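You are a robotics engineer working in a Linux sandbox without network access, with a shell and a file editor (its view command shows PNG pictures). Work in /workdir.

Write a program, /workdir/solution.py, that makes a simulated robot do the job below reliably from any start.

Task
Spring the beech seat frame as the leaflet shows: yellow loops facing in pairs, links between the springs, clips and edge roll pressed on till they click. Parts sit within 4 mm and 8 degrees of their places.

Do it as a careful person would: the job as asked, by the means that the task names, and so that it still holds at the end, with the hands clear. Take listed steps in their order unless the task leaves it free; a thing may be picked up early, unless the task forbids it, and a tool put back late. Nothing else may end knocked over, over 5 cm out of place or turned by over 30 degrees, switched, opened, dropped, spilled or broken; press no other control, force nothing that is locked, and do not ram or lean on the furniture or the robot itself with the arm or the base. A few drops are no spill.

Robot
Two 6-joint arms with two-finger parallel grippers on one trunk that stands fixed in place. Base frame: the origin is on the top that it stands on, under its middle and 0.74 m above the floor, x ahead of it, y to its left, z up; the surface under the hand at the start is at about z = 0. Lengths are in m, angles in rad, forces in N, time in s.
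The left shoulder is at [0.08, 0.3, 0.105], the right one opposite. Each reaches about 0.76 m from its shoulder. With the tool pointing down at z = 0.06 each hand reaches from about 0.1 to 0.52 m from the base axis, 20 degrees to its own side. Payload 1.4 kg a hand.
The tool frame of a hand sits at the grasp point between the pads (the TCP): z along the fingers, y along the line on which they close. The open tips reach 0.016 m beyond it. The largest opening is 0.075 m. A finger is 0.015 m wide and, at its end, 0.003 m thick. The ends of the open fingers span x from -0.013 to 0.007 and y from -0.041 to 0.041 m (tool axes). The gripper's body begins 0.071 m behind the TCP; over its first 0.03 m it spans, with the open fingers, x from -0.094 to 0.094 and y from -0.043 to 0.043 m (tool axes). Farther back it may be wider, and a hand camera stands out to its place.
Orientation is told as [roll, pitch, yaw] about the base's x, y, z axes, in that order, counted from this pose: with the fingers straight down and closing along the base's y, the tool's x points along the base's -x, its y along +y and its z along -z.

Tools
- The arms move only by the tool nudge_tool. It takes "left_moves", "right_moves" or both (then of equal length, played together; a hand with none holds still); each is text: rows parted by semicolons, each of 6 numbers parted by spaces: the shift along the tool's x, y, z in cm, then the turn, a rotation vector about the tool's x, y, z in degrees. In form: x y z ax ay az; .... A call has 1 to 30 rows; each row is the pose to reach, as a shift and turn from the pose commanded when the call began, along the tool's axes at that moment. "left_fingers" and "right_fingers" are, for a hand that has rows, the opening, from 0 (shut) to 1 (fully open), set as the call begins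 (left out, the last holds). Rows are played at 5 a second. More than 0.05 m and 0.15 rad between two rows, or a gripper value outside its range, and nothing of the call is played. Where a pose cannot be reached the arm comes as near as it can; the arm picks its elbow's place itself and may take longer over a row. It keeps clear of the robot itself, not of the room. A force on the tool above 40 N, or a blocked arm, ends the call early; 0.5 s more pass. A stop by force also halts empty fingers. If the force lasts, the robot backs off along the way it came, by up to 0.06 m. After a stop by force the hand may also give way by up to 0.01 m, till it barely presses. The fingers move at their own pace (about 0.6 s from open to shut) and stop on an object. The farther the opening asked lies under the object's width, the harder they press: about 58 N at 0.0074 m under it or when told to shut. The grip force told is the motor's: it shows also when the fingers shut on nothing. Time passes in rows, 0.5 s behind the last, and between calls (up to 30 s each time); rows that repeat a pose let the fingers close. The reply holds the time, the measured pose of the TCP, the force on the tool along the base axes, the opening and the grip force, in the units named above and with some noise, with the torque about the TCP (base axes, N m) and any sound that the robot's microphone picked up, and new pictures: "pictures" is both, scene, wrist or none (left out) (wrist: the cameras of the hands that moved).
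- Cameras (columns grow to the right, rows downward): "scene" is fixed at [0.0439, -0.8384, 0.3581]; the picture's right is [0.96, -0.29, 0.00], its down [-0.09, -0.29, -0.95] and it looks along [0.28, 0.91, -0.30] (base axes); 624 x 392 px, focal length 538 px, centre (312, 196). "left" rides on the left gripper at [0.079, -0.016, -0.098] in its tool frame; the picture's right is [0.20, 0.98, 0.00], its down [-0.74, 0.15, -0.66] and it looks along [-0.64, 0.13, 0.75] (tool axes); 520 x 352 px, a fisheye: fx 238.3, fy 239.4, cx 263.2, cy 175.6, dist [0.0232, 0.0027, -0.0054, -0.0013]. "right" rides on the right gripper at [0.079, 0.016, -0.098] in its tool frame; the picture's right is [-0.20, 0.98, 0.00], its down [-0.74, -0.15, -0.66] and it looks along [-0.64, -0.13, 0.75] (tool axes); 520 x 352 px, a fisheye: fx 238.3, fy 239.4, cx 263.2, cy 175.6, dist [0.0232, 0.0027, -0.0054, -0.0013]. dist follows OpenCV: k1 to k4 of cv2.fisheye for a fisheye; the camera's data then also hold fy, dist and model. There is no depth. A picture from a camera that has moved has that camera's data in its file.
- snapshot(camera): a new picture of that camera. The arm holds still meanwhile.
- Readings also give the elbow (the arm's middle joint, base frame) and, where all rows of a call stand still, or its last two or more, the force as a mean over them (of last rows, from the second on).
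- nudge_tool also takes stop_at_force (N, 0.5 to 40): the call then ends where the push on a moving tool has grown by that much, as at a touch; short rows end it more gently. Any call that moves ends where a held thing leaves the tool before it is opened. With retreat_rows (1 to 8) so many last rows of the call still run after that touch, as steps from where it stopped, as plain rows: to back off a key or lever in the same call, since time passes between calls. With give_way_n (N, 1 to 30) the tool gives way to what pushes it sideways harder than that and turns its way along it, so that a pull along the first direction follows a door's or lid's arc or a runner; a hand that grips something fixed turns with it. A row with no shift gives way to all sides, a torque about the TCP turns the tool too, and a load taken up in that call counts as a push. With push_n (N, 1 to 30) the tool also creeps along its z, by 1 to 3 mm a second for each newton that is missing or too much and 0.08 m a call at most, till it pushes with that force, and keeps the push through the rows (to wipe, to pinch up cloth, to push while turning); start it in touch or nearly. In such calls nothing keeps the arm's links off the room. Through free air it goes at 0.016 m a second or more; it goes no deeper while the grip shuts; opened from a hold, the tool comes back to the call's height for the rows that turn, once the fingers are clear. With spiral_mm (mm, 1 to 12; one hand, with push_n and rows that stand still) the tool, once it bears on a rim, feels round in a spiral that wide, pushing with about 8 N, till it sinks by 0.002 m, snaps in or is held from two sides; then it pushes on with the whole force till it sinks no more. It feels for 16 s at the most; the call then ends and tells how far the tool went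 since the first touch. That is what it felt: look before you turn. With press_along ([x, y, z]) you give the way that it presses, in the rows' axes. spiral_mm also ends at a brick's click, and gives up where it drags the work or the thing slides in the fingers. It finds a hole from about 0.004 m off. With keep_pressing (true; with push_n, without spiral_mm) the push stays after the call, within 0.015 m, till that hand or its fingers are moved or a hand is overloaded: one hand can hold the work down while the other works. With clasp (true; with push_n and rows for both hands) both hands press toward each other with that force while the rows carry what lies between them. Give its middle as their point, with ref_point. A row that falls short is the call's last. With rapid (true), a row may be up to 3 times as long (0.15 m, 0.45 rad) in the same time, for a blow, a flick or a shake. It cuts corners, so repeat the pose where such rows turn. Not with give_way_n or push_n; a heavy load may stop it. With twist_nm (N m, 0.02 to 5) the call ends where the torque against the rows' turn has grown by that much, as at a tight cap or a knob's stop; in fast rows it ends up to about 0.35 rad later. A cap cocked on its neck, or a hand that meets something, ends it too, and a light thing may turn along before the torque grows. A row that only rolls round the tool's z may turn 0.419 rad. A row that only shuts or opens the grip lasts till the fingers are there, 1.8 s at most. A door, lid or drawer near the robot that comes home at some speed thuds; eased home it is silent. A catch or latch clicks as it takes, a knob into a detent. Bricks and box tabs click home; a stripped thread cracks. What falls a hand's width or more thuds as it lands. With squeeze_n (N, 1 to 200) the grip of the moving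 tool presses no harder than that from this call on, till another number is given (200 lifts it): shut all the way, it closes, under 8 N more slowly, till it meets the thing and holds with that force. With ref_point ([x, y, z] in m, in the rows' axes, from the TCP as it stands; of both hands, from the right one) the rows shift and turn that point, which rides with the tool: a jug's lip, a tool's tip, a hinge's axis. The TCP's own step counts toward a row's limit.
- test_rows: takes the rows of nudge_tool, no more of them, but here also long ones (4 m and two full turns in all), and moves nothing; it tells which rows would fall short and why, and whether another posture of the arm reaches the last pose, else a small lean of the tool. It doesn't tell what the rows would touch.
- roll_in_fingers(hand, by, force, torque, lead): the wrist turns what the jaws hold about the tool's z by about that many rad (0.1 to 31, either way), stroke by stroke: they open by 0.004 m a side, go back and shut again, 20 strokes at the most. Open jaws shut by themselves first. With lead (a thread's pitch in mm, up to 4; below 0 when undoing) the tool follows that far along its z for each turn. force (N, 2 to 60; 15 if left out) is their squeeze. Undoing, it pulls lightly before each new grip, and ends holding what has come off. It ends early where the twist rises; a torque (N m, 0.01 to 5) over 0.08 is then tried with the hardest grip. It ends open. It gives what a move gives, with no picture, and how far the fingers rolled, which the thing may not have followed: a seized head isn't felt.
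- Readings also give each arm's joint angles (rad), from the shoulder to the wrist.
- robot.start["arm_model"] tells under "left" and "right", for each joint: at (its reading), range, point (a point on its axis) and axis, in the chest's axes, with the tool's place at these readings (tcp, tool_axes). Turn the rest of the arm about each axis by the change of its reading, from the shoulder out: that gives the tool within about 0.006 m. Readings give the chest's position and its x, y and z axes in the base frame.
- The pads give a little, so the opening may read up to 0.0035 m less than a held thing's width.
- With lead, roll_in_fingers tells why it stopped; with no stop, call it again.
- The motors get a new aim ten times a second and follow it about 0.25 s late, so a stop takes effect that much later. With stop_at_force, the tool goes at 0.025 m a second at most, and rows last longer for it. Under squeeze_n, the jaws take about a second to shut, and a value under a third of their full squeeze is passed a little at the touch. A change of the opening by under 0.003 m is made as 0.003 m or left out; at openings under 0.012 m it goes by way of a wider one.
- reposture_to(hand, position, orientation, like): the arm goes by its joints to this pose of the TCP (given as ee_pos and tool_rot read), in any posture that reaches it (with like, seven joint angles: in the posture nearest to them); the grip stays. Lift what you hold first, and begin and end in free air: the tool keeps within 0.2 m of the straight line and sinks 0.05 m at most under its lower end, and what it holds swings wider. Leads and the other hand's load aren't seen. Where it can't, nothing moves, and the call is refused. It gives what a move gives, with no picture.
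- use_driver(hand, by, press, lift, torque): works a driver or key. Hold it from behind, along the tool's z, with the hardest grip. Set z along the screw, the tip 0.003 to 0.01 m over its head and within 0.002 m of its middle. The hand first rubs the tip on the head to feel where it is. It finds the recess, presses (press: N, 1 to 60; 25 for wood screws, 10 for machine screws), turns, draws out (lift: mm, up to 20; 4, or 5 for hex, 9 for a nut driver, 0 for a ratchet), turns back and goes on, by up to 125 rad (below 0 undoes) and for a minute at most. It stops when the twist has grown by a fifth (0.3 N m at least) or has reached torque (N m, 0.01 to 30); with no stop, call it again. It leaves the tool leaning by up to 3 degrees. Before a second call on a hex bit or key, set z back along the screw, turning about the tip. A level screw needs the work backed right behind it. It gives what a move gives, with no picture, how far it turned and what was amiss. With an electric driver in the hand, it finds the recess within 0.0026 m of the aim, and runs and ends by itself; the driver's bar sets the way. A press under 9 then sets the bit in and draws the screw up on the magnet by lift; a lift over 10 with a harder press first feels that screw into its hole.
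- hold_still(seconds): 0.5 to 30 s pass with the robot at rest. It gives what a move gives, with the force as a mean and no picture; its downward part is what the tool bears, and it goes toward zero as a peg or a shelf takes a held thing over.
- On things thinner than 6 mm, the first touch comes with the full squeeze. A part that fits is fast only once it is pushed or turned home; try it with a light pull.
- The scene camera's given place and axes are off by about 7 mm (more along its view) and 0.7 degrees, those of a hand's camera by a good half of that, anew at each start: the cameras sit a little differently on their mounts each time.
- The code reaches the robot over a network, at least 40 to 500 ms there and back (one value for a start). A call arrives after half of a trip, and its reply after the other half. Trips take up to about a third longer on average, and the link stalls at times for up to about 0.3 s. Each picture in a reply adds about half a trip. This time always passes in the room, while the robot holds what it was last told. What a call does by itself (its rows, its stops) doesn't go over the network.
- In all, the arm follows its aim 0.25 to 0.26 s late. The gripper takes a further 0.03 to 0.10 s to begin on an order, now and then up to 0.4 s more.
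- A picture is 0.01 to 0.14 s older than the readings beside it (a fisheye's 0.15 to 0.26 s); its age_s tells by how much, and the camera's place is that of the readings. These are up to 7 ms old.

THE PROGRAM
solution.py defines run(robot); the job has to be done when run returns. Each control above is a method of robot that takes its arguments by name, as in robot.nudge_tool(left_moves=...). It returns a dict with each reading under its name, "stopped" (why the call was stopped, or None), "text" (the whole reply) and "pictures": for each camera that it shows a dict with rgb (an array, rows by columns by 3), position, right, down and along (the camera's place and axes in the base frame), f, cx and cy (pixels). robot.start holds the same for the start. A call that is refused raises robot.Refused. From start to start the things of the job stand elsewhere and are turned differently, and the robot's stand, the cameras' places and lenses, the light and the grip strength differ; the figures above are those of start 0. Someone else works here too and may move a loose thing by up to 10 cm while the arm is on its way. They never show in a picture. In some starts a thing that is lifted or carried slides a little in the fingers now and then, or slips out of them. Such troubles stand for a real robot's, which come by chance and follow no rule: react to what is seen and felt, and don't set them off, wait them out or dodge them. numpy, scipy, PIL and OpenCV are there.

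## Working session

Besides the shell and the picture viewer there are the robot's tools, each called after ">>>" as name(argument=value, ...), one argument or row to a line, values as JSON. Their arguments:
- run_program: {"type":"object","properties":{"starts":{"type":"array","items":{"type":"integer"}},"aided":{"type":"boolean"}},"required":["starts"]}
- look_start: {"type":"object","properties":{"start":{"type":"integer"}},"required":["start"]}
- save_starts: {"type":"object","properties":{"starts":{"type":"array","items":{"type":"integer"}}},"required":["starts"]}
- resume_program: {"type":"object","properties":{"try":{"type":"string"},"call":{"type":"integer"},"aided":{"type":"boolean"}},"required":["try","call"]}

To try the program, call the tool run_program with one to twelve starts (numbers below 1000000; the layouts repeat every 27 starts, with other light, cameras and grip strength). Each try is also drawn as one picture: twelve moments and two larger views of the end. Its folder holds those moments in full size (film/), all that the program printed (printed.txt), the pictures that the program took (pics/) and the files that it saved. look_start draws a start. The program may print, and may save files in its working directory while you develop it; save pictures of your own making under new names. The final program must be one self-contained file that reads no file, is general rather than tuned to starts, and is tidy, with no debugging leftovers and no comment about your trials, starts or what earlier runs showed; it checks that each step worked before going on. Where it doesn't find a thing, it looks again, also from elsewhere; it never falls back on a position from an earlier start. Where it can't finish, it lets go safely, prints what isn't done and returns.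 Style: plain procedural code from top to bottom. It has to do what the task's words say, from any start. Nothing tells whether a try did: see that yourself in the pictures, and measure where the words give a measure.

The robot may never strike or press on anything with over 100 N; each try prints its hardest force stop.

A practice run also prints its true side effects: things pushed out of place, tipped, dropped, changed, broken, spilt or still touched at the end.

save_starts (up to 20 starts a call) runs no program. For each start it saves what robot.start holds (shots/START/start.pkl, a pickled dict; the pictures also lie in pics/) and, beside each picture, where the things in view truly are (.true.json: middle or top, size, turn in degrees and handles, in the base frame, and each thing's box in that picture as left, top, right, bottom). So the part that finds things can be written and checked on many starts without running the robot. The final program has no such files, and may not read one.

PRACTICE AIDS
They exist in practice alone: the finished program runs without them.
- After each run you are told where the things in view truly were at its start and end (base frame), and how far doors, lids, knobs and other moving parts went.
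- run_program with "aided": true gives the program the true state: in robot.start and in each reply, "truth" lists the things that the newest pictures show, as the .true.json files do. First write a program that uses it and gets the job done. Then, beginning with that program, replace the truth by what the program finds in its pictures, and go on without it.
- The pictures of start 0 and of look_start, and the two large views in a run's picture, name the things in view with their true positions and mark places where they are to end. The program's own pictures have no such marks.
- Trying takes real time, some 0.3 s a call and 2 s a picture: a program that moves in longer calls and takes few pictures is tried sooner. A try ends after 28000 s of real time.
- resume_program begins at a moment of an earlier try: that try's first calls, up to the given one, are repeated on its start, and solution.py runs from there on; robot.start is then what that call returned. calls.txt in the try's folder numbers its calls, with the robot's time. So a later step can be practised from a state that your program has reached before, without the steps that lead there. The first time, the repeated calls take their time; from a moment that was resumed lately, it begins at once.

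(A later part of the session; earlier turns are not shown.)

```bash
cd /workdir && cat src/a_geom.py src/b_shapes.py
```

```text
"""Springs a beech seat frame: zigzag springs, clips, links and the edge roll, in the leaflet's order.

The hand cameras survey the table, and the frame serves as a gauge for the arms' errors. Every part is looked at from close by
before it is taken, and together with its seat before it is let go. Clips and the roll are pressed till they are heard to click.
"""
from itertools import islice, product

import cv2
import numpy as np
from scipy.optimize import linear_sum_assignment
from scipy.spatial.transform import Rotation

# ---------------------------------------------------------------- poses

SIDES = ('left', 'right')
UP = np.array([0.0, 0.0, 1.0])


def shift(x=0.0, y=0.0, z=0.0):
    pose = np.eye(4)
    pose[:3, 3] = x, y, z
    return pose


def turn(axis, angle):
    """Rotation about axis 0, 1 or 2."""
    pose = np.eye(4)
    i, j = (axis + 1) % 3, (axis + 2) % 3
    pose[i, i] = pose[j, j] = np.cos(angle)
    pose[j, i] = np.sin(angle)
    pose[i, j] = -pose[j, i]
    return pose


def flat(x, y, yaw, z=0.0):
    return shift(x, y, z) @ turn(2, yaw)


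def inv(pose):
    out = np.eye(4)
    out[:3, :3] = pose[:3, :3].T
    out[:3, 3] = -pose[:3, :3].T @ pose[:3, 3]
    return out


def from_vector(v):
    """Pose from a shift and a rotation vector."""
    pose = shift(*v[:3])
    pose[:3, :3] = cv2.Rodrigues(np.array(v[3:], float))[0]
    return pose


def to_vector(pose):
    return np.r_[pose[:3, 3], Rotation.from_matrix(pose[:3, :3]).as_rotvec()]


def apply(pose, points):
    return points @ pose[:3, :3].T + pose[:3, 3]


def yaw_of(pose):
    return np.arctan2(pose[1, 0], pose[0, 0])


def wrap(angle, period=2 * np.pi):
    return (angle + period / 2) % period - period / 2


def length(v):
    return np.linalg.norm(v, axis=-1)


def unit(v):
    return v / np.maximum(length(v), 1e-12)[..., None]


# ---------------------------------------------------------------- arm kinematics

MIRROR = {'left': -1, 'right': 1}
BASE = {'left': np.array([0.06, 0.3, 0.105]), 'right': np.array([0.06, -0.3, 0.105])}
JOINT_LOW = np.array([-2.583, -1.536, 0.035, -1.536, 0.035, -2.059])
JOINT_HIGH = np.array([3.019, 2.059, 3.054, 1.536, 3.107, 2.059])
UPPER_ARM, FOREARM, ELBOW_BEND = 0.264, np.hypot(0.245, 0.06), np.arctan2(0.06, 0.245)
WRIST_TO_TCP = np.array([0.044, 0.0, 0.166])
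TOOL_DOWN = np.diag([-1.0, 1.0, -1.0, 1.0])


def chain(side, q):
    """Point and axis of each joint, and the pose of the TCP."""
    m = MIRROR[side]
    steps = ((BASE[side], 2, m, q[0]), ((0.02, 0, 0), 1, 1, q[1]), ((0, 0, UPPER_ARM), 1, 1, q[2]),
             ((-0.06, 0, 0.245), 1, 1, q[3]), ((0, 0, 0.074), 0, m, q[4] - np.pi / 2), ((0, 0, 0), 2, m, q[5]))
    pose, points, axes = np.eye(4), [], []
    for offset, axis, sign, angle in steps:
        pose = pose @ shift(*offset) @ turn(axis, sign * angle)
        points.append(pose[:3, 3])
        axes.append(sign * pose[:3, axis])
    return np.array(points), np.array(axes), pose @ shift(*WRIST_TO_TCP)


def forward(side, q):
    return chain(side, q)[2]


def jacobian(side, q):
    points, axes, tcp = chain(side, q)
    return np.c_[np.cross(axes, tcp[:3, 3] - points), axes].T


def inverse(side, tcp):
    """Joint angles for one TCP pose or a stack of them; the elbow comes out straight where the arm is too short."""
    m = MIRROR[side]
    x, y, z = np.moveaxis(tcp[..., :3, 3] - tcp[..., :3, :3] @ WRIST_TO_TCP - BASE[side], -1, 0)
    heading = np.arctan2(y, x)
    cos, sin = np.cos(heading)[..., None], np.sin(heading)[..., None]
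    radial, across = cos * tcp[..., 0, :3] + sin * tcp[..., 1, :3], cos * tcp[..., 1, :3] - sin * tcp[..., 0, :3]
    pitch = np.arctan2(radial[..., 2], tcp[..., 2, 2]) % (2 * np.pi)
    out, up = np.hypot(x, y) - 0.02 - 0.074 * np.sin(pitch), z - 0.074 * np.cos(pitch)
    bend = np.arccos(np.clip((out ** 2 + up ** 2 - UPPER_ARM ** 2 - FOREARM ** 2) / (2 * UPPER_ARM * FOREARM), -1, 1))
    shoulder = np.arctan2(out, up) - np.arctan2(FOREARM * np.sin(bend), UPPER_ARM + FOREARM * np.cos(bend))
    elbow = bend + ELBOW_BEND
    return np.stack([m * heading, shoulder, elbow, pitch - shoulder - elbow,
                     np.pi / 2 - m * np.arcsin(np.clip(across[..., 2], -1, 1)),
                     m * np.arctan2(across[..., 0], across[..., 1])], axis=-1)


# ---------------------------------------------------------------- shapes (m)

WIRE = 0.002
FRAME_TOP, POCKET_FLOOR, BOARD_TOP = 0.032, 0.0275, 0.020
POCKETS = (-0.093, -0.031, 0.031, 0.093)
SPRING_END, PEG_X, PEG_Y = 0.11025, 0.110, -0.146


def box(x0, x1, y0, y1, z0, z1):
    return np.array([(x, y, z) for x in (x0, x1) for y in (y0, y1) for z in (z0, z1)])


def ring(x, y, z, radius):
    angles = np.arange(20) * np.pi / 10
    return np.c_[x + radius * np.cos(angles), y + radius * np.sin(angles), np.full(20, z)]


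def rounded_box(x, y, z0, z1, radius):
    ball = np.concatenate([ring(0, 0, radius * np.sin(a), radius * np.cos(a))[::2] for a in np.linspace(-1.5, 1.5, 7)])
    core = box(radius - x, x - radius, radius - y, y - radius, z0 + radius, z1 - radius)
    return (core[:, None] + ball).reshape(-1, 3)


def border(x, y, z, count=24, middle=0.0):
    """Points round a rectangle of half sizes x and y."""
    corners = np.array([(-x, -y), (x, -y), (x, y), (-x, y), (-x, -y)]) + (0, middle)
    arc = np.r_[0, np.cumsum(length(np.diff(corners, axis=0)))]
    stops = (np.arange(count) + 0.5) * arc[-1] / count
    return np.c_[np.interp(stops, arc, corners[:, 0]), np.interp(stops, arc, corners[:, 1]), np.full(count, z)]


# A shape is made of convex 'pieces' or of a bent 'line', and may bear 'details' of other colours. Its 'marks' tell which colour
# shows where, and 'period' is the turn after which it looks the same. It is first noticed by the colour at its 'key' point,
# as a patch of at least 'area', whose middle lies about 'scatter' from that point.
# 'grips' lists the hand's level pose on it, the width held and a penalty; 'tips' is how low the fingers reach on it.
# 'entry' is how far it sinks into its seat from the first touch.

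def frame_shape():
    """Origin on the table in the middle of the opening, x along the pocket rails, the pegs at -y."""
    pieces = [box(s * 0.132, s * 0.160, -0.160, 0.140, 0, FRAME_TOP) for s in (-1, 1)]
    lands = np.r_[-0.16, np.add.outer(POCKETS, (-0.0235, 0.0235)).ravel(), 0.16].reshape(-1, 2)
    holes = []
    for s, outer in ((-1, 0.160), (1, 0.140)):
        pieces += [box(-0.16, 0.16, s * 0.09, s * outer, 0, POCKET_FLOOR),
                   box(-0.16, 0.16, s * 0.1138, s * outer, 0, FRAME_TOP)]
        pieces += [box(x0, x1, s * 0.09, s * 0.115, 0.02, FRAME_TOP) for x0, x1 in lands]
        holes += [(ring(x, s * (SPRING_END + y), z, 0.0032), 'hole')
                  for x in POCKETS for y, z in ((-0.01, POCKET_FLOOR), (0.01, FRAME_TOP))]
    pieces += [np.r_[ring(x, PEG_Y, FRAME_TOP, 0.004), ring(x, PEG_Y, 0.043, 0.004)] for x in (-PEG_X, PEG_X)]
    marks = dict(wood=np.r_[border(0.152, 0.142, FRAME_TOP, 32, -0.01), border(0.14, 0.098, 0.03, 32)],
                 table=np.r_[border(0.18, 0.17, 0.016, 32, -0.01), border(0.112, 0.07, 0.016)])
    return dict(name='frame', colour='wood', pieces=pieces, details=holes, marks=marks, period=2 * np.pi,
                key=('wood', (0, 0, FRAME_TOP)), area=0.006, scatter=0.07, tips=0.014,
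                grips=[(flat(x, y, np.pi / 2), 0.028, 10 * abs(y + 0.01)) for x in (-0.146, 0.146) for y in (-0.055, -0.01, 0.035)])


def board_shape():
    """The board that holds the clips: origin on the table under its middle, y along it."""
    marks = dict(wood=np.r_[border(0.05, 0.084, BOARD_TOP), border(0.002, 0.08, BOARD_TOP, 8)],
                 table=border(0.069, 0.104, 0.01))
    return dict(name='board', colour='wood', pieces=[box(-0.055, 0.055, -0.09, 0.09, 0, BOARD_TOP)], marks=marks,
                period=np.pi, key=('wood', (0, 0, BOARD_TOP)), area=0.003, scatter=0.03)


def spring_shape():
    """Origin under its middle, y along it, the yellow loop at +x."""
    pitch, radius, arm = 0.0245, 0.01225, 0.0076
    angles = np.linspace(-np.pi / 2, np.pi / 2, 14)
    line = [(-0.018, -SPRING_END)]
    for loop in range(-4, 5):
        side = 1 - 2 * (loop % 2)
        line += [(side * (arm + radius * np.cos(a)), loop * pitch + radius * np.sin(a)) for a in angles]
    line = np.array(line + [(-0.018, SPRING_END)])
    arc = np.r_[0, np.cumsum(length(np.diff(line, axis=0)))]
    x, y = (np.interp(np.linspace(0, arc[-1], 200), arc, column) for column in line.T)
    line = np.c_[x, y, np.interp(np.abs(y), (0.041, 0.049, 0.0735, 0.086), (0.0186, 0.0168, 0.0059, WIRE))]
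    marks = dict(wire=line[::3], yellow=line[96:104], table=line[::11] * (-1, 1, 1) * (0.4, 1, 1))
    grips = [(shift(out * (1 - 2 * (loop % 2)), loop * pitch), 0.0285, abs(loop) + 300 * out)
             for loop in (0, -1, 1) for out in (0, 0.004)]
    return dict(name='spring', colour='wire', line=line, marks=marks, period=2 * np.pi,
                key=('yellow', (0.016, 0, 0.0186)), area=0.00003, scatter=0.002,
                count=4, grips=grips, tips=0.010, entry=0.0045, clicks=False)


def clip_shape():
    """Origin in the middle of its body's underside, x along it."""
    pins = [np.r_[ring(x, 0, 0.001, 0.0027), ring(x, 0, -0.011, 0.0027), ring(x, 0, -0.014, 0.0012)] for x in (-0.01, 0.01)]
    return dict(name='clip', colour='white', pieces=[rounded_box(0.016, 0.008, 0, 0.012, 0.0018)] + pins, period=np.pi,
                count=8, grips=[(shift(), 0.016, 0), (turn(2, np.pi / 2), 0.032, 0.3)], tips=0.003, entry=0.014, clicks=True)


def link_shape():
    """Origin under its middle, x along it."""
    feet = [np.r_[ring(x, 0, 0.01, 0.008), ring(x, 0, 0.003, 0.008), ring(x, 0, 0, 0.006)] for x in (-0.0226, 0.0226)]
    marks = dict(red=border(0.028, 0.005, 0.017, 16), table=border(0.042, 0.02, 0.01))
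    return dict(name='link', colour='red', pieces=[rounded_box(0.032, 0.009, 0.0088, 0.019, 0.002)] + feet, marks=marks,
                period=np.pi, key=('red', (0, 0, 0.015)), area=0.0004, scatter=0.008,
                count=4, grips=[(shift(), 0.018, 0), (turn(2, np.pi / 2), 0.064, 0.8)], tips=0.0105, entry=0.0088, clicks=False)


def roll_shape():
    """Origin in the middle of its underside, x along it."""
    arc = np.linspace(0, np.pi, 13)
    profile = [(-0.0124, 0), (0.0124, 0), *zip(0.0124 * np.cos(arc), 0.016 + 0.009 * np.sin(arc))]
    marks = dict(blue=np.r_[border(0.148, 0.006, 0.015), [(-0.15, 0, 0.015), (0.15, 0, 0.015)] * 3],
                 table=np.r_[border(0.17, 0.027, 0.012), [(-0.168, 0, 0.012), (0.168, 0, 0.012)] * 3])
    grips = [(shift(x), 0.025, 80 * abs(x)) for x in (0, -0.035, 0.035, -0.07, 0.07)]
    return dict(name='edge roll', colour='blue', pieces=[np.array([(x, y, z) for x in (-0.155, 0.155) for y, z in profile])],
                marks=marks, period=np.pi, key=('blue', (0, 0, 0.015)), area=0.0015, scatter=0.04,
                count=1, grips=grips, tips=0.005, entry=0.012, clicks=True)


def tumbled(shape, quarters, sunk=0.0):
    """What shows of a clip or link that has rolled about its length and rests on a level top; 'lie' is its pose there."""
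    pieces = [apply(turn(0, quarters * np.pi / 2), corners) for corners in shape['pieces']]
    offset = np.array([0, -pieces[0][:, 1].mean(), -np.concatenate(pieces)[:, 2].min() - sunk])
    return dict(colour=shape['colour'], pieces=[np.maximum(corners + offset, (-1, -1, 0)) for corners in pieces],
                lie=shift(*offset) @ turn(0, quarters * np.pi / 2), middle=pieces[0][:, 2].mean() + offset[2], sunk=sunk)


FINGER = 1e-3 * np.array([(15.8, 6.3, 0.2, 2.8, -3.6, 0.1), (4.6, 6.3, 0.2, 4.7, -14.2, 0.1), (-9.5, 6.3, 0.8, 7.2, -26.8, 0.7),
                          (-53.2, 6.3, 3.6, 25.2, -58.7, 2.8), (-64.0, 6.3, 4.5, 25.5, -63.0, 4.5)])
GRIPPER_BODY = dict(pieces=[box(-0.07, 0.007, -0.075, 0.075, -0.095, -0.0635)])


def finger_shape(width, sections=FINGER):
    """Both fingers in the tool's axes, from their three-cornered sections."""
    slices = [[np.array([(x, side * (width / 2 + y), z) for x, y in ((front, inner), (front, outer), (back, heel))])
               for z, front, inner, outer, back, heel in sections] for side in (-1, 1)]
    return dict(colour='dark', pieces=[np.r_[a, b] for finger in slices for a, b in zip(finger, finger[1:])])


FRAME, BOARD, SPRING = frame_shape(), board_shape(), spring_shape()
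CLIP, LINK, ROLL = clip_shape(), link_shape(), roll_shape()

CLIP['lies'] = [tumbled(CLIP, quarters) for quarters in range(3)] + [tumbled(CLIP, 0, 0.014)]
LINK['lies'] = [tumbled(LINK, quarters) for quarters in range(3)]

SLOTS = [shift(x, y, BOARD_TOP) for x in (-0.028, 0.028) for y in (-0.069, -0.023, 0.023, 0.069)]

# The leaflet's steps: which kind of part goes to which poses on the frame.
STEPS = [(SPRING, [flat(x, 0, 0, POCKET_FLOOR) for x in POCKETS[::2]]),
         (SPRING, [flat(x, 0, np.pi, POCKET_FLOOR) for x in POCKETS[1::2]]),
         (CLIP, [flat(x, y, np.pi / 2, FRAME_TOP) for x in POCKETS for y in (-SPRING_END, SPRING_END)]),
         (LINK, [shift(x, 0, 0.039) for x in (-0.062, 0.062)]),
         (LINK, [shift(0, y, 0.039) for y in (-0.0245, 0.0245)]),
         (ROLL, [shift(0, PEG_Y, FRAME_TOP)])]
```

```bash
cd /workdir && cat src/c_sight.py src/d_calib.py
```

```text
# ---------------------------------------------------------------- pictures

def ramp(value, low, high):
    return np.clip((value - low) / (high - low), 0, 1)


def colour_classes(rgb):
    """How much each pixel is of each material, judged against the green of the table. Beech may be overexposed."""
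    smooth = cv2.GaussianBlur(rgb, (0, 0), 0.7)
    logs, burnt = np.log(smooth + 4), ramp(smooth[..., 0], 230, 250)
    hue = np.dstack([logs[..., 0] - logs[..., 1], logs[..., 2] - logs[..., 1], logs[..., 1]])
    green, usable = np.array([-0.19, -0.17, 4.7]), hue[(hue[..., 2] > 3.6) & (burnt == 0)]
    table = usable[(usable[:, :2].sum(1) < -0.2) & (usable[:, :2].max(1) < 0.06)]
    for spread in (0.1, 0.06, 0):
        if len(table) > 500:
            green = np.median(table, axis=0)
        table = usable[length(usable[:, :2] - green[:2]) < spread]
    red, blue, light = np.moveaxis(hue - green, -1, 0).astype(np.float32)
    lit = ramp(light, -1.5, -1.1)
    table = ramp(np.hypot(red, blue), 0.2, 0.08) * lit * (1 - burnt)
    lemon = -blue - 1.2 * red
    yellow = ramp(lemon, -0.2, 0.0) * ramp(red, 0.05, 0.2) * ramp(light + 2.5 * np.maximum(lemon, 0), -0.3, 0.0)
    scarlet = ramp(red + 0.5 * blue, 0.45, 0.75)
    sky = ramp(blue - red, 0.03, 0.18) * ramp(blue, 0.08, 0.2) * lit
    steel = cv2.GaussianBlur(np.where(yellow > 0.5, 0.3, np.maximum(blue, -0.2) - 0.16 * light), (0, 0), 0.8)
    streak = cv2.morphologyEx(steel, cv2.MORPH_TOPHAT, cv2.getStructuringElement(cv2.MORPH_ELLIPSE, (15, 15)))
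    white = ramp(red - blue + 0.15 * light, 0.42, 0.17) * ramp(red + blue, 0.1, 0.22) * (1 - sky) * ramp(light, -1.1, -0.7)
    wood = np.maximum(ramp(red - blue, 0.15, 0.4) * (1 - yellow) * lit, burnt * ramp(blue, 0.14, 0.04)) * (1 - scarlet)
    return dict(table=table, yellow=yellow, red=scarlet, blue=sky, dark=ramp(light, -0.05, -0.5), wood=wood, white=white,
                wire=ramp(streak, 0.02, 0.08) * ramp(light - 2 * yellow, 0.3, 0), streak=cv2.GaussianBlur(streak, (0, 0), 1),
                hole=ramp(light, 0.2, -0.5))


def camera_pose(picture):
    pose = shift(*picture['position'])
    u, _, vt = np.linalg.svd(np.array([picture['right'], picture['down'], picture['along']]).T)
    pose[:3, :3] = u @ vt
    return pose


def make_view(picture, camera):
    colours = {name: share.astype(np.float16) for name, share in colour_classes(picture['rgb'].astype(np.float32)).items()}
    return dict(camera=camera, rgb=picture['rgb'], colours=colours, dist=np.array(picture['dist']),
                focal=np.array([picture['f'], picture['fy']]), centre=np.array([picture['cx'], picture['cy']]))


def project(view, points):
    local = (points - view['camera'][:3, 3]) @ view['camera'][:3, :3]
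    radius = np.maximum(np.hypot(local[..., 0], local[..., 1]), 1e-9)
    angle = np.arctan2(radius, local[..., 2])
    square = np.minimum(angle, 1.25) ** 2
    bent = angle * (1 + square * np.polyval(view['dist'][::-1], square))
    return local[..., :2] * (bent / radius)[..., None] * view['focal'] + view['centre']


def sample(image, pixels):
    pixels = pixels.astype(np.float32)
    return cv2.remap(image.astype(np.float32), pixels[..., 0], pixels[..., 1], cv2.INTER_LINEAR)


# ---------------------------------------------------------------- outlines

def rim(view, corners, spacing=2.5):
    """Points along the silhouette of a convex piece, and their tangents."""
    rays = unit(corners - view['camera'][:3, 3])
    ahead = unit(rays.mean(0))
    across = unit(np.cross(view['camera'][:3, 1], ahead))
    plane = np.c_[rays @ across, rays @ np.cross(ahead, across)] / np.maximum(rays @ ahead, 0.01)[:, None]
    order = cv2.convexHull(plane.astype(np.float32), returnPoints=False)[:, 0]
    order = np.r_[order, order[0]]
    arc = np.r_[0, np.cumsum(length(np.diff(rays[order], axis=0)))]
    count = max(8, int(arc[-1] * view['focal'][0] / spacing))
    stops = (np.arange(count) + 0.5) * arc[-1] / count
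    leg = np.searchsorted(arc, stops) - 1
    tangents = corners[order[leg + 1]] - corners[order[leg]]
    share = (stops - arc[leg]) / (arc[leg + 1] - arc[leg])
    return corners[order[leg]] + tangents * share[:, None], unit(tangents)


def paint(mask, view, shape, pose):
    """Mark the pixels that a shape covers."""
    for corners in shape.get('pieces', ()):
        loop = project(view, rim(view, apply(pose, corners), 2.0)[0])
        cv2.fillPoly(mask, [np.round(loop * 16).astype(np.int32)], 1, shift=4)
    if 'line' in shape:
        line = apply(pose, shape['line'])
        thick = int(2 * WIRE * view['focal'][0] / length(line - view['camera'][:3, 3]).min() + 1)
        cv2.polylines(mask, [np.round(project(view, line) * 16).astype(np.int32)], False, 1, min(thick, 30), shift=4)
    return mask


def blank(view):
    return np.zeros(view['rgb'].shape[:2], np.uint8)


def blind_spot(view, tool, width):
    """Pixels outside the lens's circle or taken up by the hand."""
    rows, columns = np.indices(view['rgb'].shape[:2])
    mask = (np.hypot(columns - view['centre'][0], rows - view['centre'][1]) > 1.07 * view['focal'][0]).astype(np.uint8)
    return paint(paint(mask, view, GRIPPER_BODY, tool), view, finger_shape(width), tool)


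def clear_pixels(view, covers=()):
    """Where neither the lens's rim, the hand, nor one of the given things is in the way."""
    mask = view['blind'].copy()
    for shape, pose in covers:
        paint(mask, view, shape, pose)
    return 1 - cv2.dilate(mask, np.ones((5, 5), np.uint8))


def edge_model(view, shape, pose, clear, reach):
    """Visible edge points of a shape: place, pixel, outward normal and material. Holes are left out while the search is wide."""
    groups = []
    if 'line' in shape:
        line = apply(pose, shape['line'])
        groups.append(((line, unit(np.gradient(line, axis=0))), 'streak'))
    groups += [(rim(view, apply(pose, corners)), shape['colour']) for corners in shape.get('pieces', ())]
    groups += [(rim(view, apply(pose, corners), 1.8), colour) for corners, colour in shape.get('details', ())
               if colour != 'hole' or reach <= 4]
    points = np.concatenate([edge[0] for edge, _ in groups])
    tangents = np.concatenate([edge[1] for edge, _ in groups])
    colours = np.concatenate([[colour] * len(edge[0]) for edge, colour in groups])
    pixels = project(view, points)
    along = unit(project(view, points + 1e-5 * tangents) - pixels)
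    normals = np.c_[along[:, 1], -along[:, 0]]
    keep = sample(clear, pixels[None])[0] > 0.9
    if len(shape.get('pieces', ())) > 1:
        own = paint(blank(view), view, shape, pose)
        keep &= (sample(own, (pixels + 1.7 * normals)[None])[0] < 0.3) | (colours != shape['colour'])
    return points[keep], pixels[keep], normals[keep], colours[keep]


def find_edges(view, pixels, normals, colours, reach, clear):
    """Offset along each normal to where the material ends, or to the middle of a wire, and how plain that is."""
    steps = np.arange(-reach - 2, reach + 2.1, 0.5)
    probes = pixels[:, None] + normals[:, None] * steps[:, None]
    profile = sample(view['rgb'], probes)
    material = np.zeros(probes.shape[:2], np.float32)
    for colour in set(colours):
        material[colours == colour] = sample(view['colours'][colour], probes[colours == colour])
    slope = length(profile[:, 5:-3] - profile[:, 3:-5])
    drop = np.clip(material[:, :-8] - material[:, 8:], 0, 1)
    wire = colours == 'streak'
    slope[wire], drop[wire] = 200 * material[wire, 4:-4], ramp(material[wire, 4:-4], 0.03, 0.12)
    drop *= sample(clear, probes)[:, 4:-4]
    steps = steps[4:-4]
    peaks = (slope[:, 1:-1] >= slope[:, :-2]) & (slope[:, 1:-1] >= slope[:, 2:])
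    plain = (np.minimum(slope / 15, 1) * drop)[:, 1:-1] * peaks
    best = np.argmax(plain * np.sqrt(slope[:, 1:-1]) / (1 + (steps[1:-1] / reach) ** 2), axis=1)
    rows = np.arange(len(best))
    before, at, after = (slope[rows, best + k] for k in range(3))
    offset = steps[best + 1] + 0.25 * np.clip((after - before) / np.maximum(2 * at - before - after, 1e-3), -1, 1)
    return offset, ramp(plain[rows, best], 0.12, 0.4)


def fit(views, shape, guess, spread, covers=(), reaches=(9, 6, 4, 3, 2, 2), about=None):
    """Refine a pose on the shape's edges.

    spread holds the guess's uncertainty (three shifts, three turns) in the axes of the pose 'about'.
    Returns the pose, how many edge points were expected and seen, their ratio, and the covariance in those axes.
    """
    about = guess if about is None else about
    local, spread = inv(about) @ guess, np.array(spread)
    clears = [clear_pixels(view, covers) for view in views]
    nudges = [from_vector(1e-5 * row) for row in np.eye(6)]
    change = np.zeros(6)
    for reach in reaches:
        base = about @ from_vector(change)
        slopes, offsets, weights = [], [], []
        for view, clear in zip(views, clears):
            points, pixels, normals, colours = edge_model(view, shape, base @ local, clear, reach)
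            if len(points) < 3:
                continue
            offset, weight = find_edges(view, pixels, normals, colours, reach, clear)
            moved = np.array([project(view, apply(base @ nudge @ inv(base), points)) for nudge in nudges])
            slopes.append(np.einsum('knd,nd->nk', moved - pixels, normals) / 1e-5 * spread)
            offsets.append(offset)
            weights.append(weight)
        if not slopes:
            return dict(pose=guess, expected=0, seen=0, share=0.0, covariance=np.diag(spread ** 2))
        slopes, offsets, weights = (np.concatenate(x) for x in (slopes, offsets, weights))
        step = np.zeros(6)
        for scale in np.geomspace(reach / 1.5, reach / 5, 4):
            weight = weights / (1 + ((offsets - slopes @ step) / scale) ** 2) / max(1.0, reach / 3) ** 2
            information = slopes.T * weight @ slopes + np.eye(6)
            step = np.linalg.solve(information, slopes.T * weight @ offsets - change / spread)
        change = to_vector(from_vector(change) @ from_vector(step * spread))
    seen = np.sum((np.abs(offsets - slopes @ step) < 1.0) & (weights > 0.3))
    return dict(pose=about @ from_vector(change) @ local, expected=len(offsets), seen=seen, share=seen / len(offsets),
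                covariance=np.linalg.inv(information) * np.outer(spread, spread))


# ---------------------------------------------------------------- searching

CELL, MAP_CORNER = 0.003, np.array([-0.1, -0.81])
MAP_POINTS = MAP_CORNER + CELL * np.stack(np.meshgrid(np.arange(300), np.arange(540)), axis=-1)
RANDOM = np.random.default_rng(0)


def evidence(view, colour):
    """1 where a colour shows, -1 where another does, 0 where the picture tells nothing."""
    return (2 * view['colours'][colour].astype(np.float32) - 1) * (1 - view['blind'])


def overhead(view, colour, height):
    """The evidence for a colour on a level plane, as a map."""
    return sample(evidence(view, colour), project(view, np.dstack([MAP_POINTS, np.full(MAP_POINTS.shape[:2], height)])))


def patches(view, colour, height, area):
    """Middles of the patches of a colour on a level plane that are larger than an area."""
    _, _, stats, middles = cv2.connectedComponentsWithStats((overhead(view, colour, height) > 0).astype(np.uint8))
    return MAP_CORNER + CELL * middles[1:][stats[1:, cv2.CC_STAT_AREA] * CELL ** 2 > area]


def spots(view, shape):
    return patches(view, shape['key'][0], shape['key'][1][2], shape['area'])


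def overlap(view, shape, pose):
    """How well a shape's silhouette and the patch of its colour there cover each other, up to 1."""
    own = paint(blank(view), view, shape, pose)
    near = cv2.dilate(own, np.ones((13, 13), np.uint8)) > view['blind']
    shown = view['colours'][shape['colour']][near].astype(float)
    return np.minimum(shown, own[near]).sum() / (np.maximum(shown, own[near]).sum() + 20)


def best_match(view, shape, spot):
    """The level pose near a spot that agrees best with a shape's marks, and its score up to 1."""
    images = {colour: cv2.GaussianBlur(evidence(view, colour), (0, 0), 0.7) for colour in shape['marks']}
    key, scatter = np.array(shape['key'][1]) * (1, 1, 0), np.array([shape['scatter'], shape['scatter'], 0.2])
    tries = np.c_[spot + scatter[:2] * RANDOM.normal(size=(1500, 2)), RANDOM.uniform(-np.pi, np.pi, 1500)]
    for shrink in (0.5, 0.25, 0.12, 0.06, 0.03):
        heading, scores = np.exp(1j * tries[:, 2:]), 0
        for colour, marks in shape['marks'].items():
            places = (marks - key)[:, :2] @ (1, 1j) * heading + tries[:, :1] + 1j * tries[:, 1:2]
            points = np.dstack([places.real, places.imag, np.broadcast_to(marks[:, 2], places.shape)])
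            scores = scores + sample(images[colour], project(view, points)).mean(1) / len(images)
        best = tries[np.argsort(-scores)[:25]]
        tries = np.r_[best, np.repeat(best, 20, axis=0) + shrink * scatter * RANDOM.normal(size=(500, 3))]
    return flat(*best[0]) @ shift(*-key), scores.max()


# ---------------------------------------------------------------- where the hands truly are

# One Kalman filter holds, for each arm, six joint offsets and the errors of its base and its tool,
# and then the frame's x, y and yaw.
ARM_ERRORS = {'left': slice(0, 18), 'right': slice(18, 36)}
ARM_SPREAD = [0.04] * 6 + [0.012] * 3 + [0.02] * 3 + [0.001] * 3 + [0.005] * 3
BELIEF = dict(mean=np.zeros(39), covariance=np.diag(np.square(ARM_SPREAD * 2 + [1.0] * 3)))
ARMS = {side: dict(sag=np.zeros(6)) for side in SIDES}


def arm_errors(side, mean):
    errors = mean[ARM_ERRORS[side]]
    return errors[:6], shift(*BASE[side]) @ from_vector(errors[6:12]) @ shift(*-BASE[side]), from_vector(errors[12:])


def true_tool(side, q, mean=None):
    """Pose of the TCP at these joint readings."""
    offsets, base, tool = arm_errors(side, BELIEF['mean'] if mean is None else mean)
    return base @ forward(side, q + offsets) @ tool


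def joints_for(side, tools):
    """Joint readings at which the TCP truly has these poses."""
    offsets, base, tool = arm_errors(side, BELIEF['mean'])
    return inverse(side, inv(base) @ tools @ inv(tool)) - offsets


def joint_range(side):
    """The readings between which the joints can move."""
    offsets = BELIEF['mean'][ARM_ERRORS[side]][:6]
    return JOINT_LOW + np.maximum(-offsets - 0.035, 0), JOINT_HIGH - np.maximum(offsets - 0.035, 0)


def margin(side, tools):
    """How far the arm stays from its joint stops and from a stretched elbow at these poses (rad)."""
    q, (low, high) = joints_for(side, tools), joint_range(side)
    return np.minimum(np.minimum(q - low, high - q).min(-1), q[..., 2] - ELBOW_BEND - 0.2)


def frame_pose():
    return flat(*BELIEF['mean'][-3:])


def doubt_frame(metres, radians):
    BELIEF['covariance'][-3:, -3:] += np.diag(np.square([metres, metres, radians]))


def doubt_arm(side):
    BELIEF['covariance'][ARM_ERRORS[side], ARM_ERRORS[side]] += np.diag(np.square(ARM_SPREAD)) * 0.01


def aim(view):
    """Give a view its camera's pose by the present belief."""
    view['tool'] = true_tool(view['side'], view['q'])
    view['camera'] = view['tool'] @ ARMS[view['side']]['mount']
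    return view


def learn(view, found):
    """Update the belief from a fit of the frame about the camera; False where it doesn't agree."""
    side, seen = view['side'], inv(view['camera']) @ found['pose']
    noise = found['covariance'] + np.diag(np.square([0.0005] * 3 + [0.002] * 3))
    prior, covariance = BELIEF['mean'], BELIEF['covariance']
    mean = prior
    for _ in range(3):
        misses = np.array([to_vector(seen @ inv(flat(*m[-3:])) @ true_tool(side, view['q'], m) @ ARMS[side]['mount'])
                           for m in np.r_[[mean], mean + 1e-5 * np.eye(39)]])
        slopes = (misses[1:] - misses[0]).T / 1e-5
        surprise, weights = slopes @ (mean - prior) - misses[0], np.linalg.inv(slopes @ covariance @ slopes.T + noise)
        gain = covariance @ slopes.T @ weights
        mean = prior + gain @ surprise
    log('learn', side, 'chi %.1f' % (surprise @ weights @ surprise), 'share %.2f' % found['share'], found['seen'])  # dev
    if surprise @ weights @ surprise > 45:
        return False
    BELIEF.update(mean=mean, covariance=covariance - gain @ slopes @ covariance)
    return True
```

```bash
cd /workdir && cat src/e_plan.py src/f_move.py
```

```text
# ---------------------------------------------------------------- choosing arm and grasp

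HOVER, TIGHT, NEVER = 0.035, 0.008, 100.0
HAND = np.r_[border(0.096, 0.045, -0.068), border(0.104, 0.045, -0.1), border(0.04, 0.077, -0.06) - (0.032, 0, 0)]
TRUNK = [ring(0, 0, 0.6, 0.06)] + [piece + BASE[side] * (1, 1, 0) for side in SIDES for piece in
                                   (box(-0.04, 0.04, -0.102, 0.102, 0, 0.055), ring(0, 0, 0.17, 0.056), ring(0, 0, 0.6, 0.045))]


def opening_for(width, spare=0.014):
    return min(width + spare, 0.075)


def finger_points(width):
    """Points on the outer edges of both fingers."""
    levels = np.array([0.0158, 0.012, 0.006, 0, -0.01, -0.018, -0.025, -0.033, -0.04, -0.05])
    front, _, outer, back, heel = (np.interp(-levels, -FINGER[:, 0], column) for column in FINGER.T[1:])
    return np.concatenate([np.c_[x, side * (width / 2 + y), levels] for side in (-1, 1) for x, y in ((front, outer), (back, heel))])


def grasps_of(shape):
    """The ways to hold a part: the tool's pose on it, the width held, and a penalty."""
    grasps, own = [], relief([(shape, shift(0.4))])
    for place, width, penalty in shape['grips']:
        for half in (0, np.pi):
            for lean in np.radians(np.arange(-40, 46, 5)):
                tool = place @ turn(2, half) @ turn(1, -lean) @ TOOL_DOWN @ shift(0.001, 0, -0.009)
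                tool[2, 3] += shape['tips'] - apply(tool, finger_points(width))[:, 2].min()
                if (clearance(own, shift(0.4) @ tool, HAND) > -0.005
                        and clearance(own, shift(0.4) @ tool, finger_points(opening_for(width) + 0.004)) > 0):
                    grasps.append(dict(tool=tool, width=width, penalty=penalty + (lean / 0.6) ** 2))
    return grasps


def to_cells(points):
    return (points[..., :2] - MAP_CORNER) / CELL


def solids(shape):
    return shape['pieces'] if 'pieces' in shape else [shape['line'][k:k + 5] + WIRE * UP for k in range(0, 196, 4)]


def footprint(shape, spare):
    """Points that cover the underside of a shape and a little more."""
    corners = np.concatenate(solids(shape))
    size, lowest = np.abs(corners[:, :2]).max(0) + spare, corners[:, 2].min()
    return np.concatenate([border(*size * scale, lowest, 60) for scale in (1, 0.6, 0.2)])


def relief(placed):
    """Height map of these shapes at their poses and of the robot's trunk."""
    heights = np.zeros(MAP_POINTS.shape[:2], np.float32)
    pieces = [apply(pose, corners) for shape, pose in placed for corners in solids(shape)]
    for corners in sorted(pieces + TRUNK, key=lambda corners: corners[:, 2].max()):
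        cv2.fillConvexPoly(heights, cv2.convexHull(np.round(to_cells(corners)).astype(np.int32)), corners[:, 2].max())
    return cv2.dilate(heights, np.ones((3, 3), np.uint8))


def height_under(heights, points):
    cells = np.clip(np.round(to_cells(points)).astype(int), 0, np.array(heights.shape[::-1]) - 1)
    return heights[cells[..., 1], cells[..., 0]]


def clearance(heights, poses, points):
    """For each pose, the least height of its points over a map."""
    points = points @ poses[..., :3, :3].swapaxes(-1, -2) + poses[..., None, :3, 3]
    return (points[..., 2] - height_under(heights, points)).min(-1)


def effort(poses, grasps, heights):
    """How awkward each grasp is at each of a part's poses, as an array by arm, pose and grasp."""
    costs = np.zeros((2, len(poses), len(grasps)))
    for k, grasp in enumerate(grasps):
        tools = np.array(poses) @ grasp['tool']
        hand = np.r_[HAND, finger_points(opening_for(grasp['width']))]
        body, fingers = clearance(heights, tools, HAND), clearance(heights, tools, finger_points(opening_for(grasp['width'], TIGHT)))
        costs[:, :, k] = (grasp['penalty'] + NEVER * (np.minimum(body, fingers) < 0.001) + ramp(body, 0.012, 0)
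                          + 4 * (clearance(heights, tools, hand) < 0.001)
                          + 3 * ramp(clearance(WORLD['unknown'], tools, hand), 0, -0.03))
        for arm, side in enumerate(SIDES):
            spare = np.minimum(margin(side, tools), margin(side, shift(z=HOVER) @ tools) + 0.03)
            costs[arm, :, k] += NEVER * (spare < 0.07) + ramp(spare, 0.3, 0.07)
    return costs


def cramped(pose):
    """How near a place is to the robot's mast and columns, from 0 to 1."""
    return ramp(length(pose[:2, 3] - [(0, 0), BASE['left'][:2], BASE['right'][:2]]).min(), 0.23, 0.15)


def alike(shape, pose):
    """The poses in which a part looks the same."""
    return [pose @ turn(2, yaw) for yaw in np.arange(0, 6, shape['period'])]


def free_places(shape, heights):
    """Poses on the bare table where a part could be set down."""
    poses = np.array([flat(*place) for place in RANDOM.uniform((0.1, -0.7, -np.pi), (0.55, 0.7, np.pi), (4000, 3))])
    return poses[clearance(np.maximum(heights, WORLD['unknown']), poses, footprint(shape, 0.02) * (1, 1, 0)) >= 0][:400]


# ---------------------------------------------------------------- moving

SESSION = dict(clicks=0)
SHAKE = np.array([5, 13, -10, 8, 8, 7]) * 1e-3  # how far friction holds each joint behind its aim
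FADE = (2, 1.7, 1.4, 1.2, 1, 0.8, 0.6, 0)
STIFFNESS = np.array([80, 80, 80, 10, 10, 10])
CARRY = 0.125


def read_pose(reply, side):
    pose = shift(*reply[side + '_ee_pos'])
    pose[:3, :3] = Rotation.from_euler('xyz', reply[side + '_tool_rot']).as_matrix()
    return pose @ TOOL_DOWN


def listen(reply):
    """Keep count of the parts that have been heard to snap in and not to pop out again."""
    sounds = str(reply.get('heard', ''))
    SESSION['clicks'] += sounds.count('snap') - sounds.count('pop')
    return reply


def note(reply):
    SESSION['reply'] = listen(reply)
    for side, arm in ARMS.items():
        arm.update(q=inverse(side, read_pose(reply, side)), width=reply[side + '_grip_width'])
    return reply


def tool_now(side):
    return true_tool(side, ARMS[side]['q'])


def anchor(side):
    """Order the present posture outright, so that the arm's aim is known again."""
    pose = forward(side, ARMS[side]['q']) @ TOOL_DOWN
    try:
        reply = SESSION['robot'].reposture_to(hand=side, position=list(pose[:3, 3]), like=SESSION['reply'][side + '_joint angles'],
                                              orientation=list(Rotation.from_matrix(pose[:3, :3]).as_euler('xyz')))
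    except SESSION['robot'].Refused:
        return
    ARMS[side].update(command=ARMS[side]['q'], adrift=False)
    note(reply)


def rows_needed(poses, step):
    steps = np.array([to_vector(inv(a) @ b) for a, b in zip(poses, poses[1:])])
    return max(1, int(np.ceil(len(steps) * max(length(steps[:, :3]).max(), length(steps[:, 3:]).max() / 3) / step)))


def play(side, commands, opening=None, **options):
    """Send joint aims as rows; False where the robot cut the move short."""
    arm, rows = ARMS[side], []
    for before, after in zip([arm['command'], *commands], commands):
        count = rows_needed([forward(side, q) for q in np.linspace(before, after, 3)], 0.047)
        rows += list(np.linspace(before, after, count + 1)[1:])
    if opening is not None:
        options[side + '_fingers'] = opening / 0.075
    for part in np.array_split(rows, (len(rows) + 29) // 30):
        start = inv(forward(side, arm['command']))
        moves = [to_vector(start @ forward(side, q)) * np.repeat([100, 180 / np.pi], 3) for q in part]
        options[side + '_moves'] = '; '.join(' '.join(f'{number:.4f}' for number in move) for move in moves)
        try:
            reply = note(SESSION['robot'].nudge_tool(**options))
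        except SESSION['robot'].Refused:
            return False
        arm['command'] = part[-1]
        if reply['stopped'] or 'out of reach' in reply['text']:
            arm.update(command=arm['q'], adrift=True)
            return False
    return True


def follow(side, path, shaken, fade=FADE, **options):
    """Run through postures. The aims of the last ones swing to and fro, and then ever less, which frees the joints from friction."""
    sizes = np.r_[np.zeros(len(path) - shaken), np.full(shaken, 2), fade]
    swings = np.outer(sizes * (-1.0) ** np.arange(len(sizes), 0, -1), SHAKE)
    aims = np.array([*path, *[path[-1]] * len(fade)]) - ARMS[side]['sag'] + swings
    return play(side, np.clip(aims, JOINT_LOW, JOINT_HIGH), **options)


def straight(side, start, goal, step):
    """Postures along a straight line."""
    change, count = to_vector(inv(start) @ goal), rows_needed([start, goal], step)
    return list(joints_for(side, np.array([start @ from_vector(change * (k + 1) / count) for k in range(count)])))


def slide(side, *goals, step=0.004, **options):
    """Move the tool exactly along straight lines."""
    path = [q for start, goal in zip([tool_now(side), *goals], goals) for q in straight(side, start, goal, step)]
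    return follow(side, path, len(path), **options)


def lift(side, height=HOVER):
    return slide(side, shift(z=height) @ tool_now(side), step=0.007, fade=(0,))


def learn_sag(side, goal):
    """Take part of the miss at a pose in free air for the arm's sag."""
    ARMS[side]['sag'] = np.clip(ARMS[side]['sag'] + 0.35 * (ARMS[side]['q'] - joints_for(side, goal)), -0.008, 0.008)


def to_polar(side, pose):
    """Heading, radius and height about the arm's base, then the tool's roll, pitch and yaw from that heading."""
    x, y = pose[:2, 3] - BASE[side][:2]
    roll, pitch, yaw = Rotation.from_matrix((pose @ TOOL_DOWN)[:3, :3]).as_euler('xyz')
    return np.array([np.arctan2(y, x), np.hypot(x, y), pose[2, 3], roll, pitch, wrap(yaw - np.arctan2(y, x))])


def from_polar(side, polar):
    heading, radius, height, roll, pitch, yaw = polar
    return flat(*BASE[side][:2], heading) @ flat(radius, 0, yaw, height) @ turn(1, pitch) @ turn(0, roll) @ TOOL_DOWN


def posture_near(side, polar, bend):
    """Joint readings for a polar pose, drawn in as far as it takes to keep the elbow bent."""
    for less in np.arange(0, 0.3, 0.005):
        q = joints_for(side, from_polar(side, polar - less * np.eye(6)[1]))
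        if q[2] > ELBOW_BEND + bend:
            break
    low, high = joint_range(side)
    return np.clip(q, low + 0.03, high - 0.03)


def swing(side, ends, height, radii):
    """Postures between two polar poses, leg by leg: rise, draw in, swing round, reach out and come down."""
    high = [np.r_[end[:2], max(end[2], height), end[3:]] for end in ends]
    drawn = [np.r_[end[0], np.clip(end[1], *radii), end[2:]] for end in high] * int(length((ends[0] - ends[1])[[0, 5]]) > 0.15)
    corners = [(polar, 0.22) for polar in (ends[0], high[0], high[1], ends[1])]
    corners[2:2] = [(polar, 0.6) for polar in drawn]
    legs = []
    for before, after in zip(corners, corners[1:]):
        count = rows_needed([from_polar(side, polar) for polar in np.linspace(before[0], after[0], 5)], 0.04 if legs else 0.025)
        steps = [np.linspace(*pair, count + 1)[1:] for pair in zip(before, after)]
        legs.append([posture_near(side, polar, bend) for polar, bend in zip(*steps)])
    return legs


def clearest_swing(side, goal):
    """The plainest way to a pose on which the hand and its load keep clear of everything."""
    held = held_by(side)
    heights = np.maximum(heights_without(held), WORLD['unknown'])
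    points = np.r_[HAND, finger_points(0.05), apply(held['pose'], footprint(held['shape'], 0.012)) if held else HAND]
    ends, ways = [to_polar(side, tool_now(side)), to_polar(side, goal)], []
    for height in (CARRY, CARRY + 0.06, CARRY + 0.13):
        for radii in ((0.22, 0.33), (0.4, 0.46), (0.18, 0.2)):
            legs = swing(side, ends, height, radii)
            room = clearance(heights, np.array([true_tool(side, q) for leg in legs[1:-1] for q in leg]), points)
            ways.append((np.sum(ramp(room, 0.025, -0.03) - 3 * np.minimum(room, 0)) + 0.2 * len(ways), legs))
            if room.min() > 0.025:
                log('swing', len(ways)) if len(ways) > 1 else None  # dev
                return legs
    log('swing tight', np.round([way[0] for way in ways], 1))  # dev
    return min(ways, key=lambda way: way[0])[1]


def travel(side, goal, exact=False, **options):
    """Go to a pose over the top of everything; False where the robot cut the move short."""
    legs = clearest_swing(side, goal)
    if ARMS[side]['adrift']:
        if not follow(side, legs.pop(0), 0, (0,)):
            return False
        anchor(side)
    return follow(side, [q for leg in legs for q in leg], 0, FADE if exact else (0,), **options)


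def set_fingers(side, opening):
    """Move the fingers while the arm's aim stays as it is."""
    command = ARMS[side]['command']
    if not play(side, [command] * 5, opening) and not SESSION['reply']['stopped']:
        ARMS[side]['command'] = command


def park(side):
    if to_polar(side, tool_now(side))[0] * MIRROR[side] > -0.8:
        travel(side, from_polar(side, (-MIRROR[side], 0.22, 0.16, 0, 0, 0)))


def take_turn(side):
    """Get the other arm out of this one's way."""
    park(SIDES[1 - SIDES.index(side)])


def pushing(side, q, point):
    """How far the joints' aims must lead for the hand to push down on a point with one newton."""
    wrench = np.r_[-UP, np.cross(point - true_tool(side, q)[:3, 3], -UP)]
    return jacobian(side, q).T @ wrench / STIFFNESS


def look(side):
    picture, arm = listen(SESSION['robot'].snapshot(camera=side))['pictures'][side], ARMS[side]
    arm['q'] = inverse(side, camera_pose(picture) @ inv(arm['nominal']))
    view = aim(dict(make_view(picture, None), side=side, q=arm['q']))
    view['blind'] = blind_spot(view, view['tool'], arm['width'])
    return view
```

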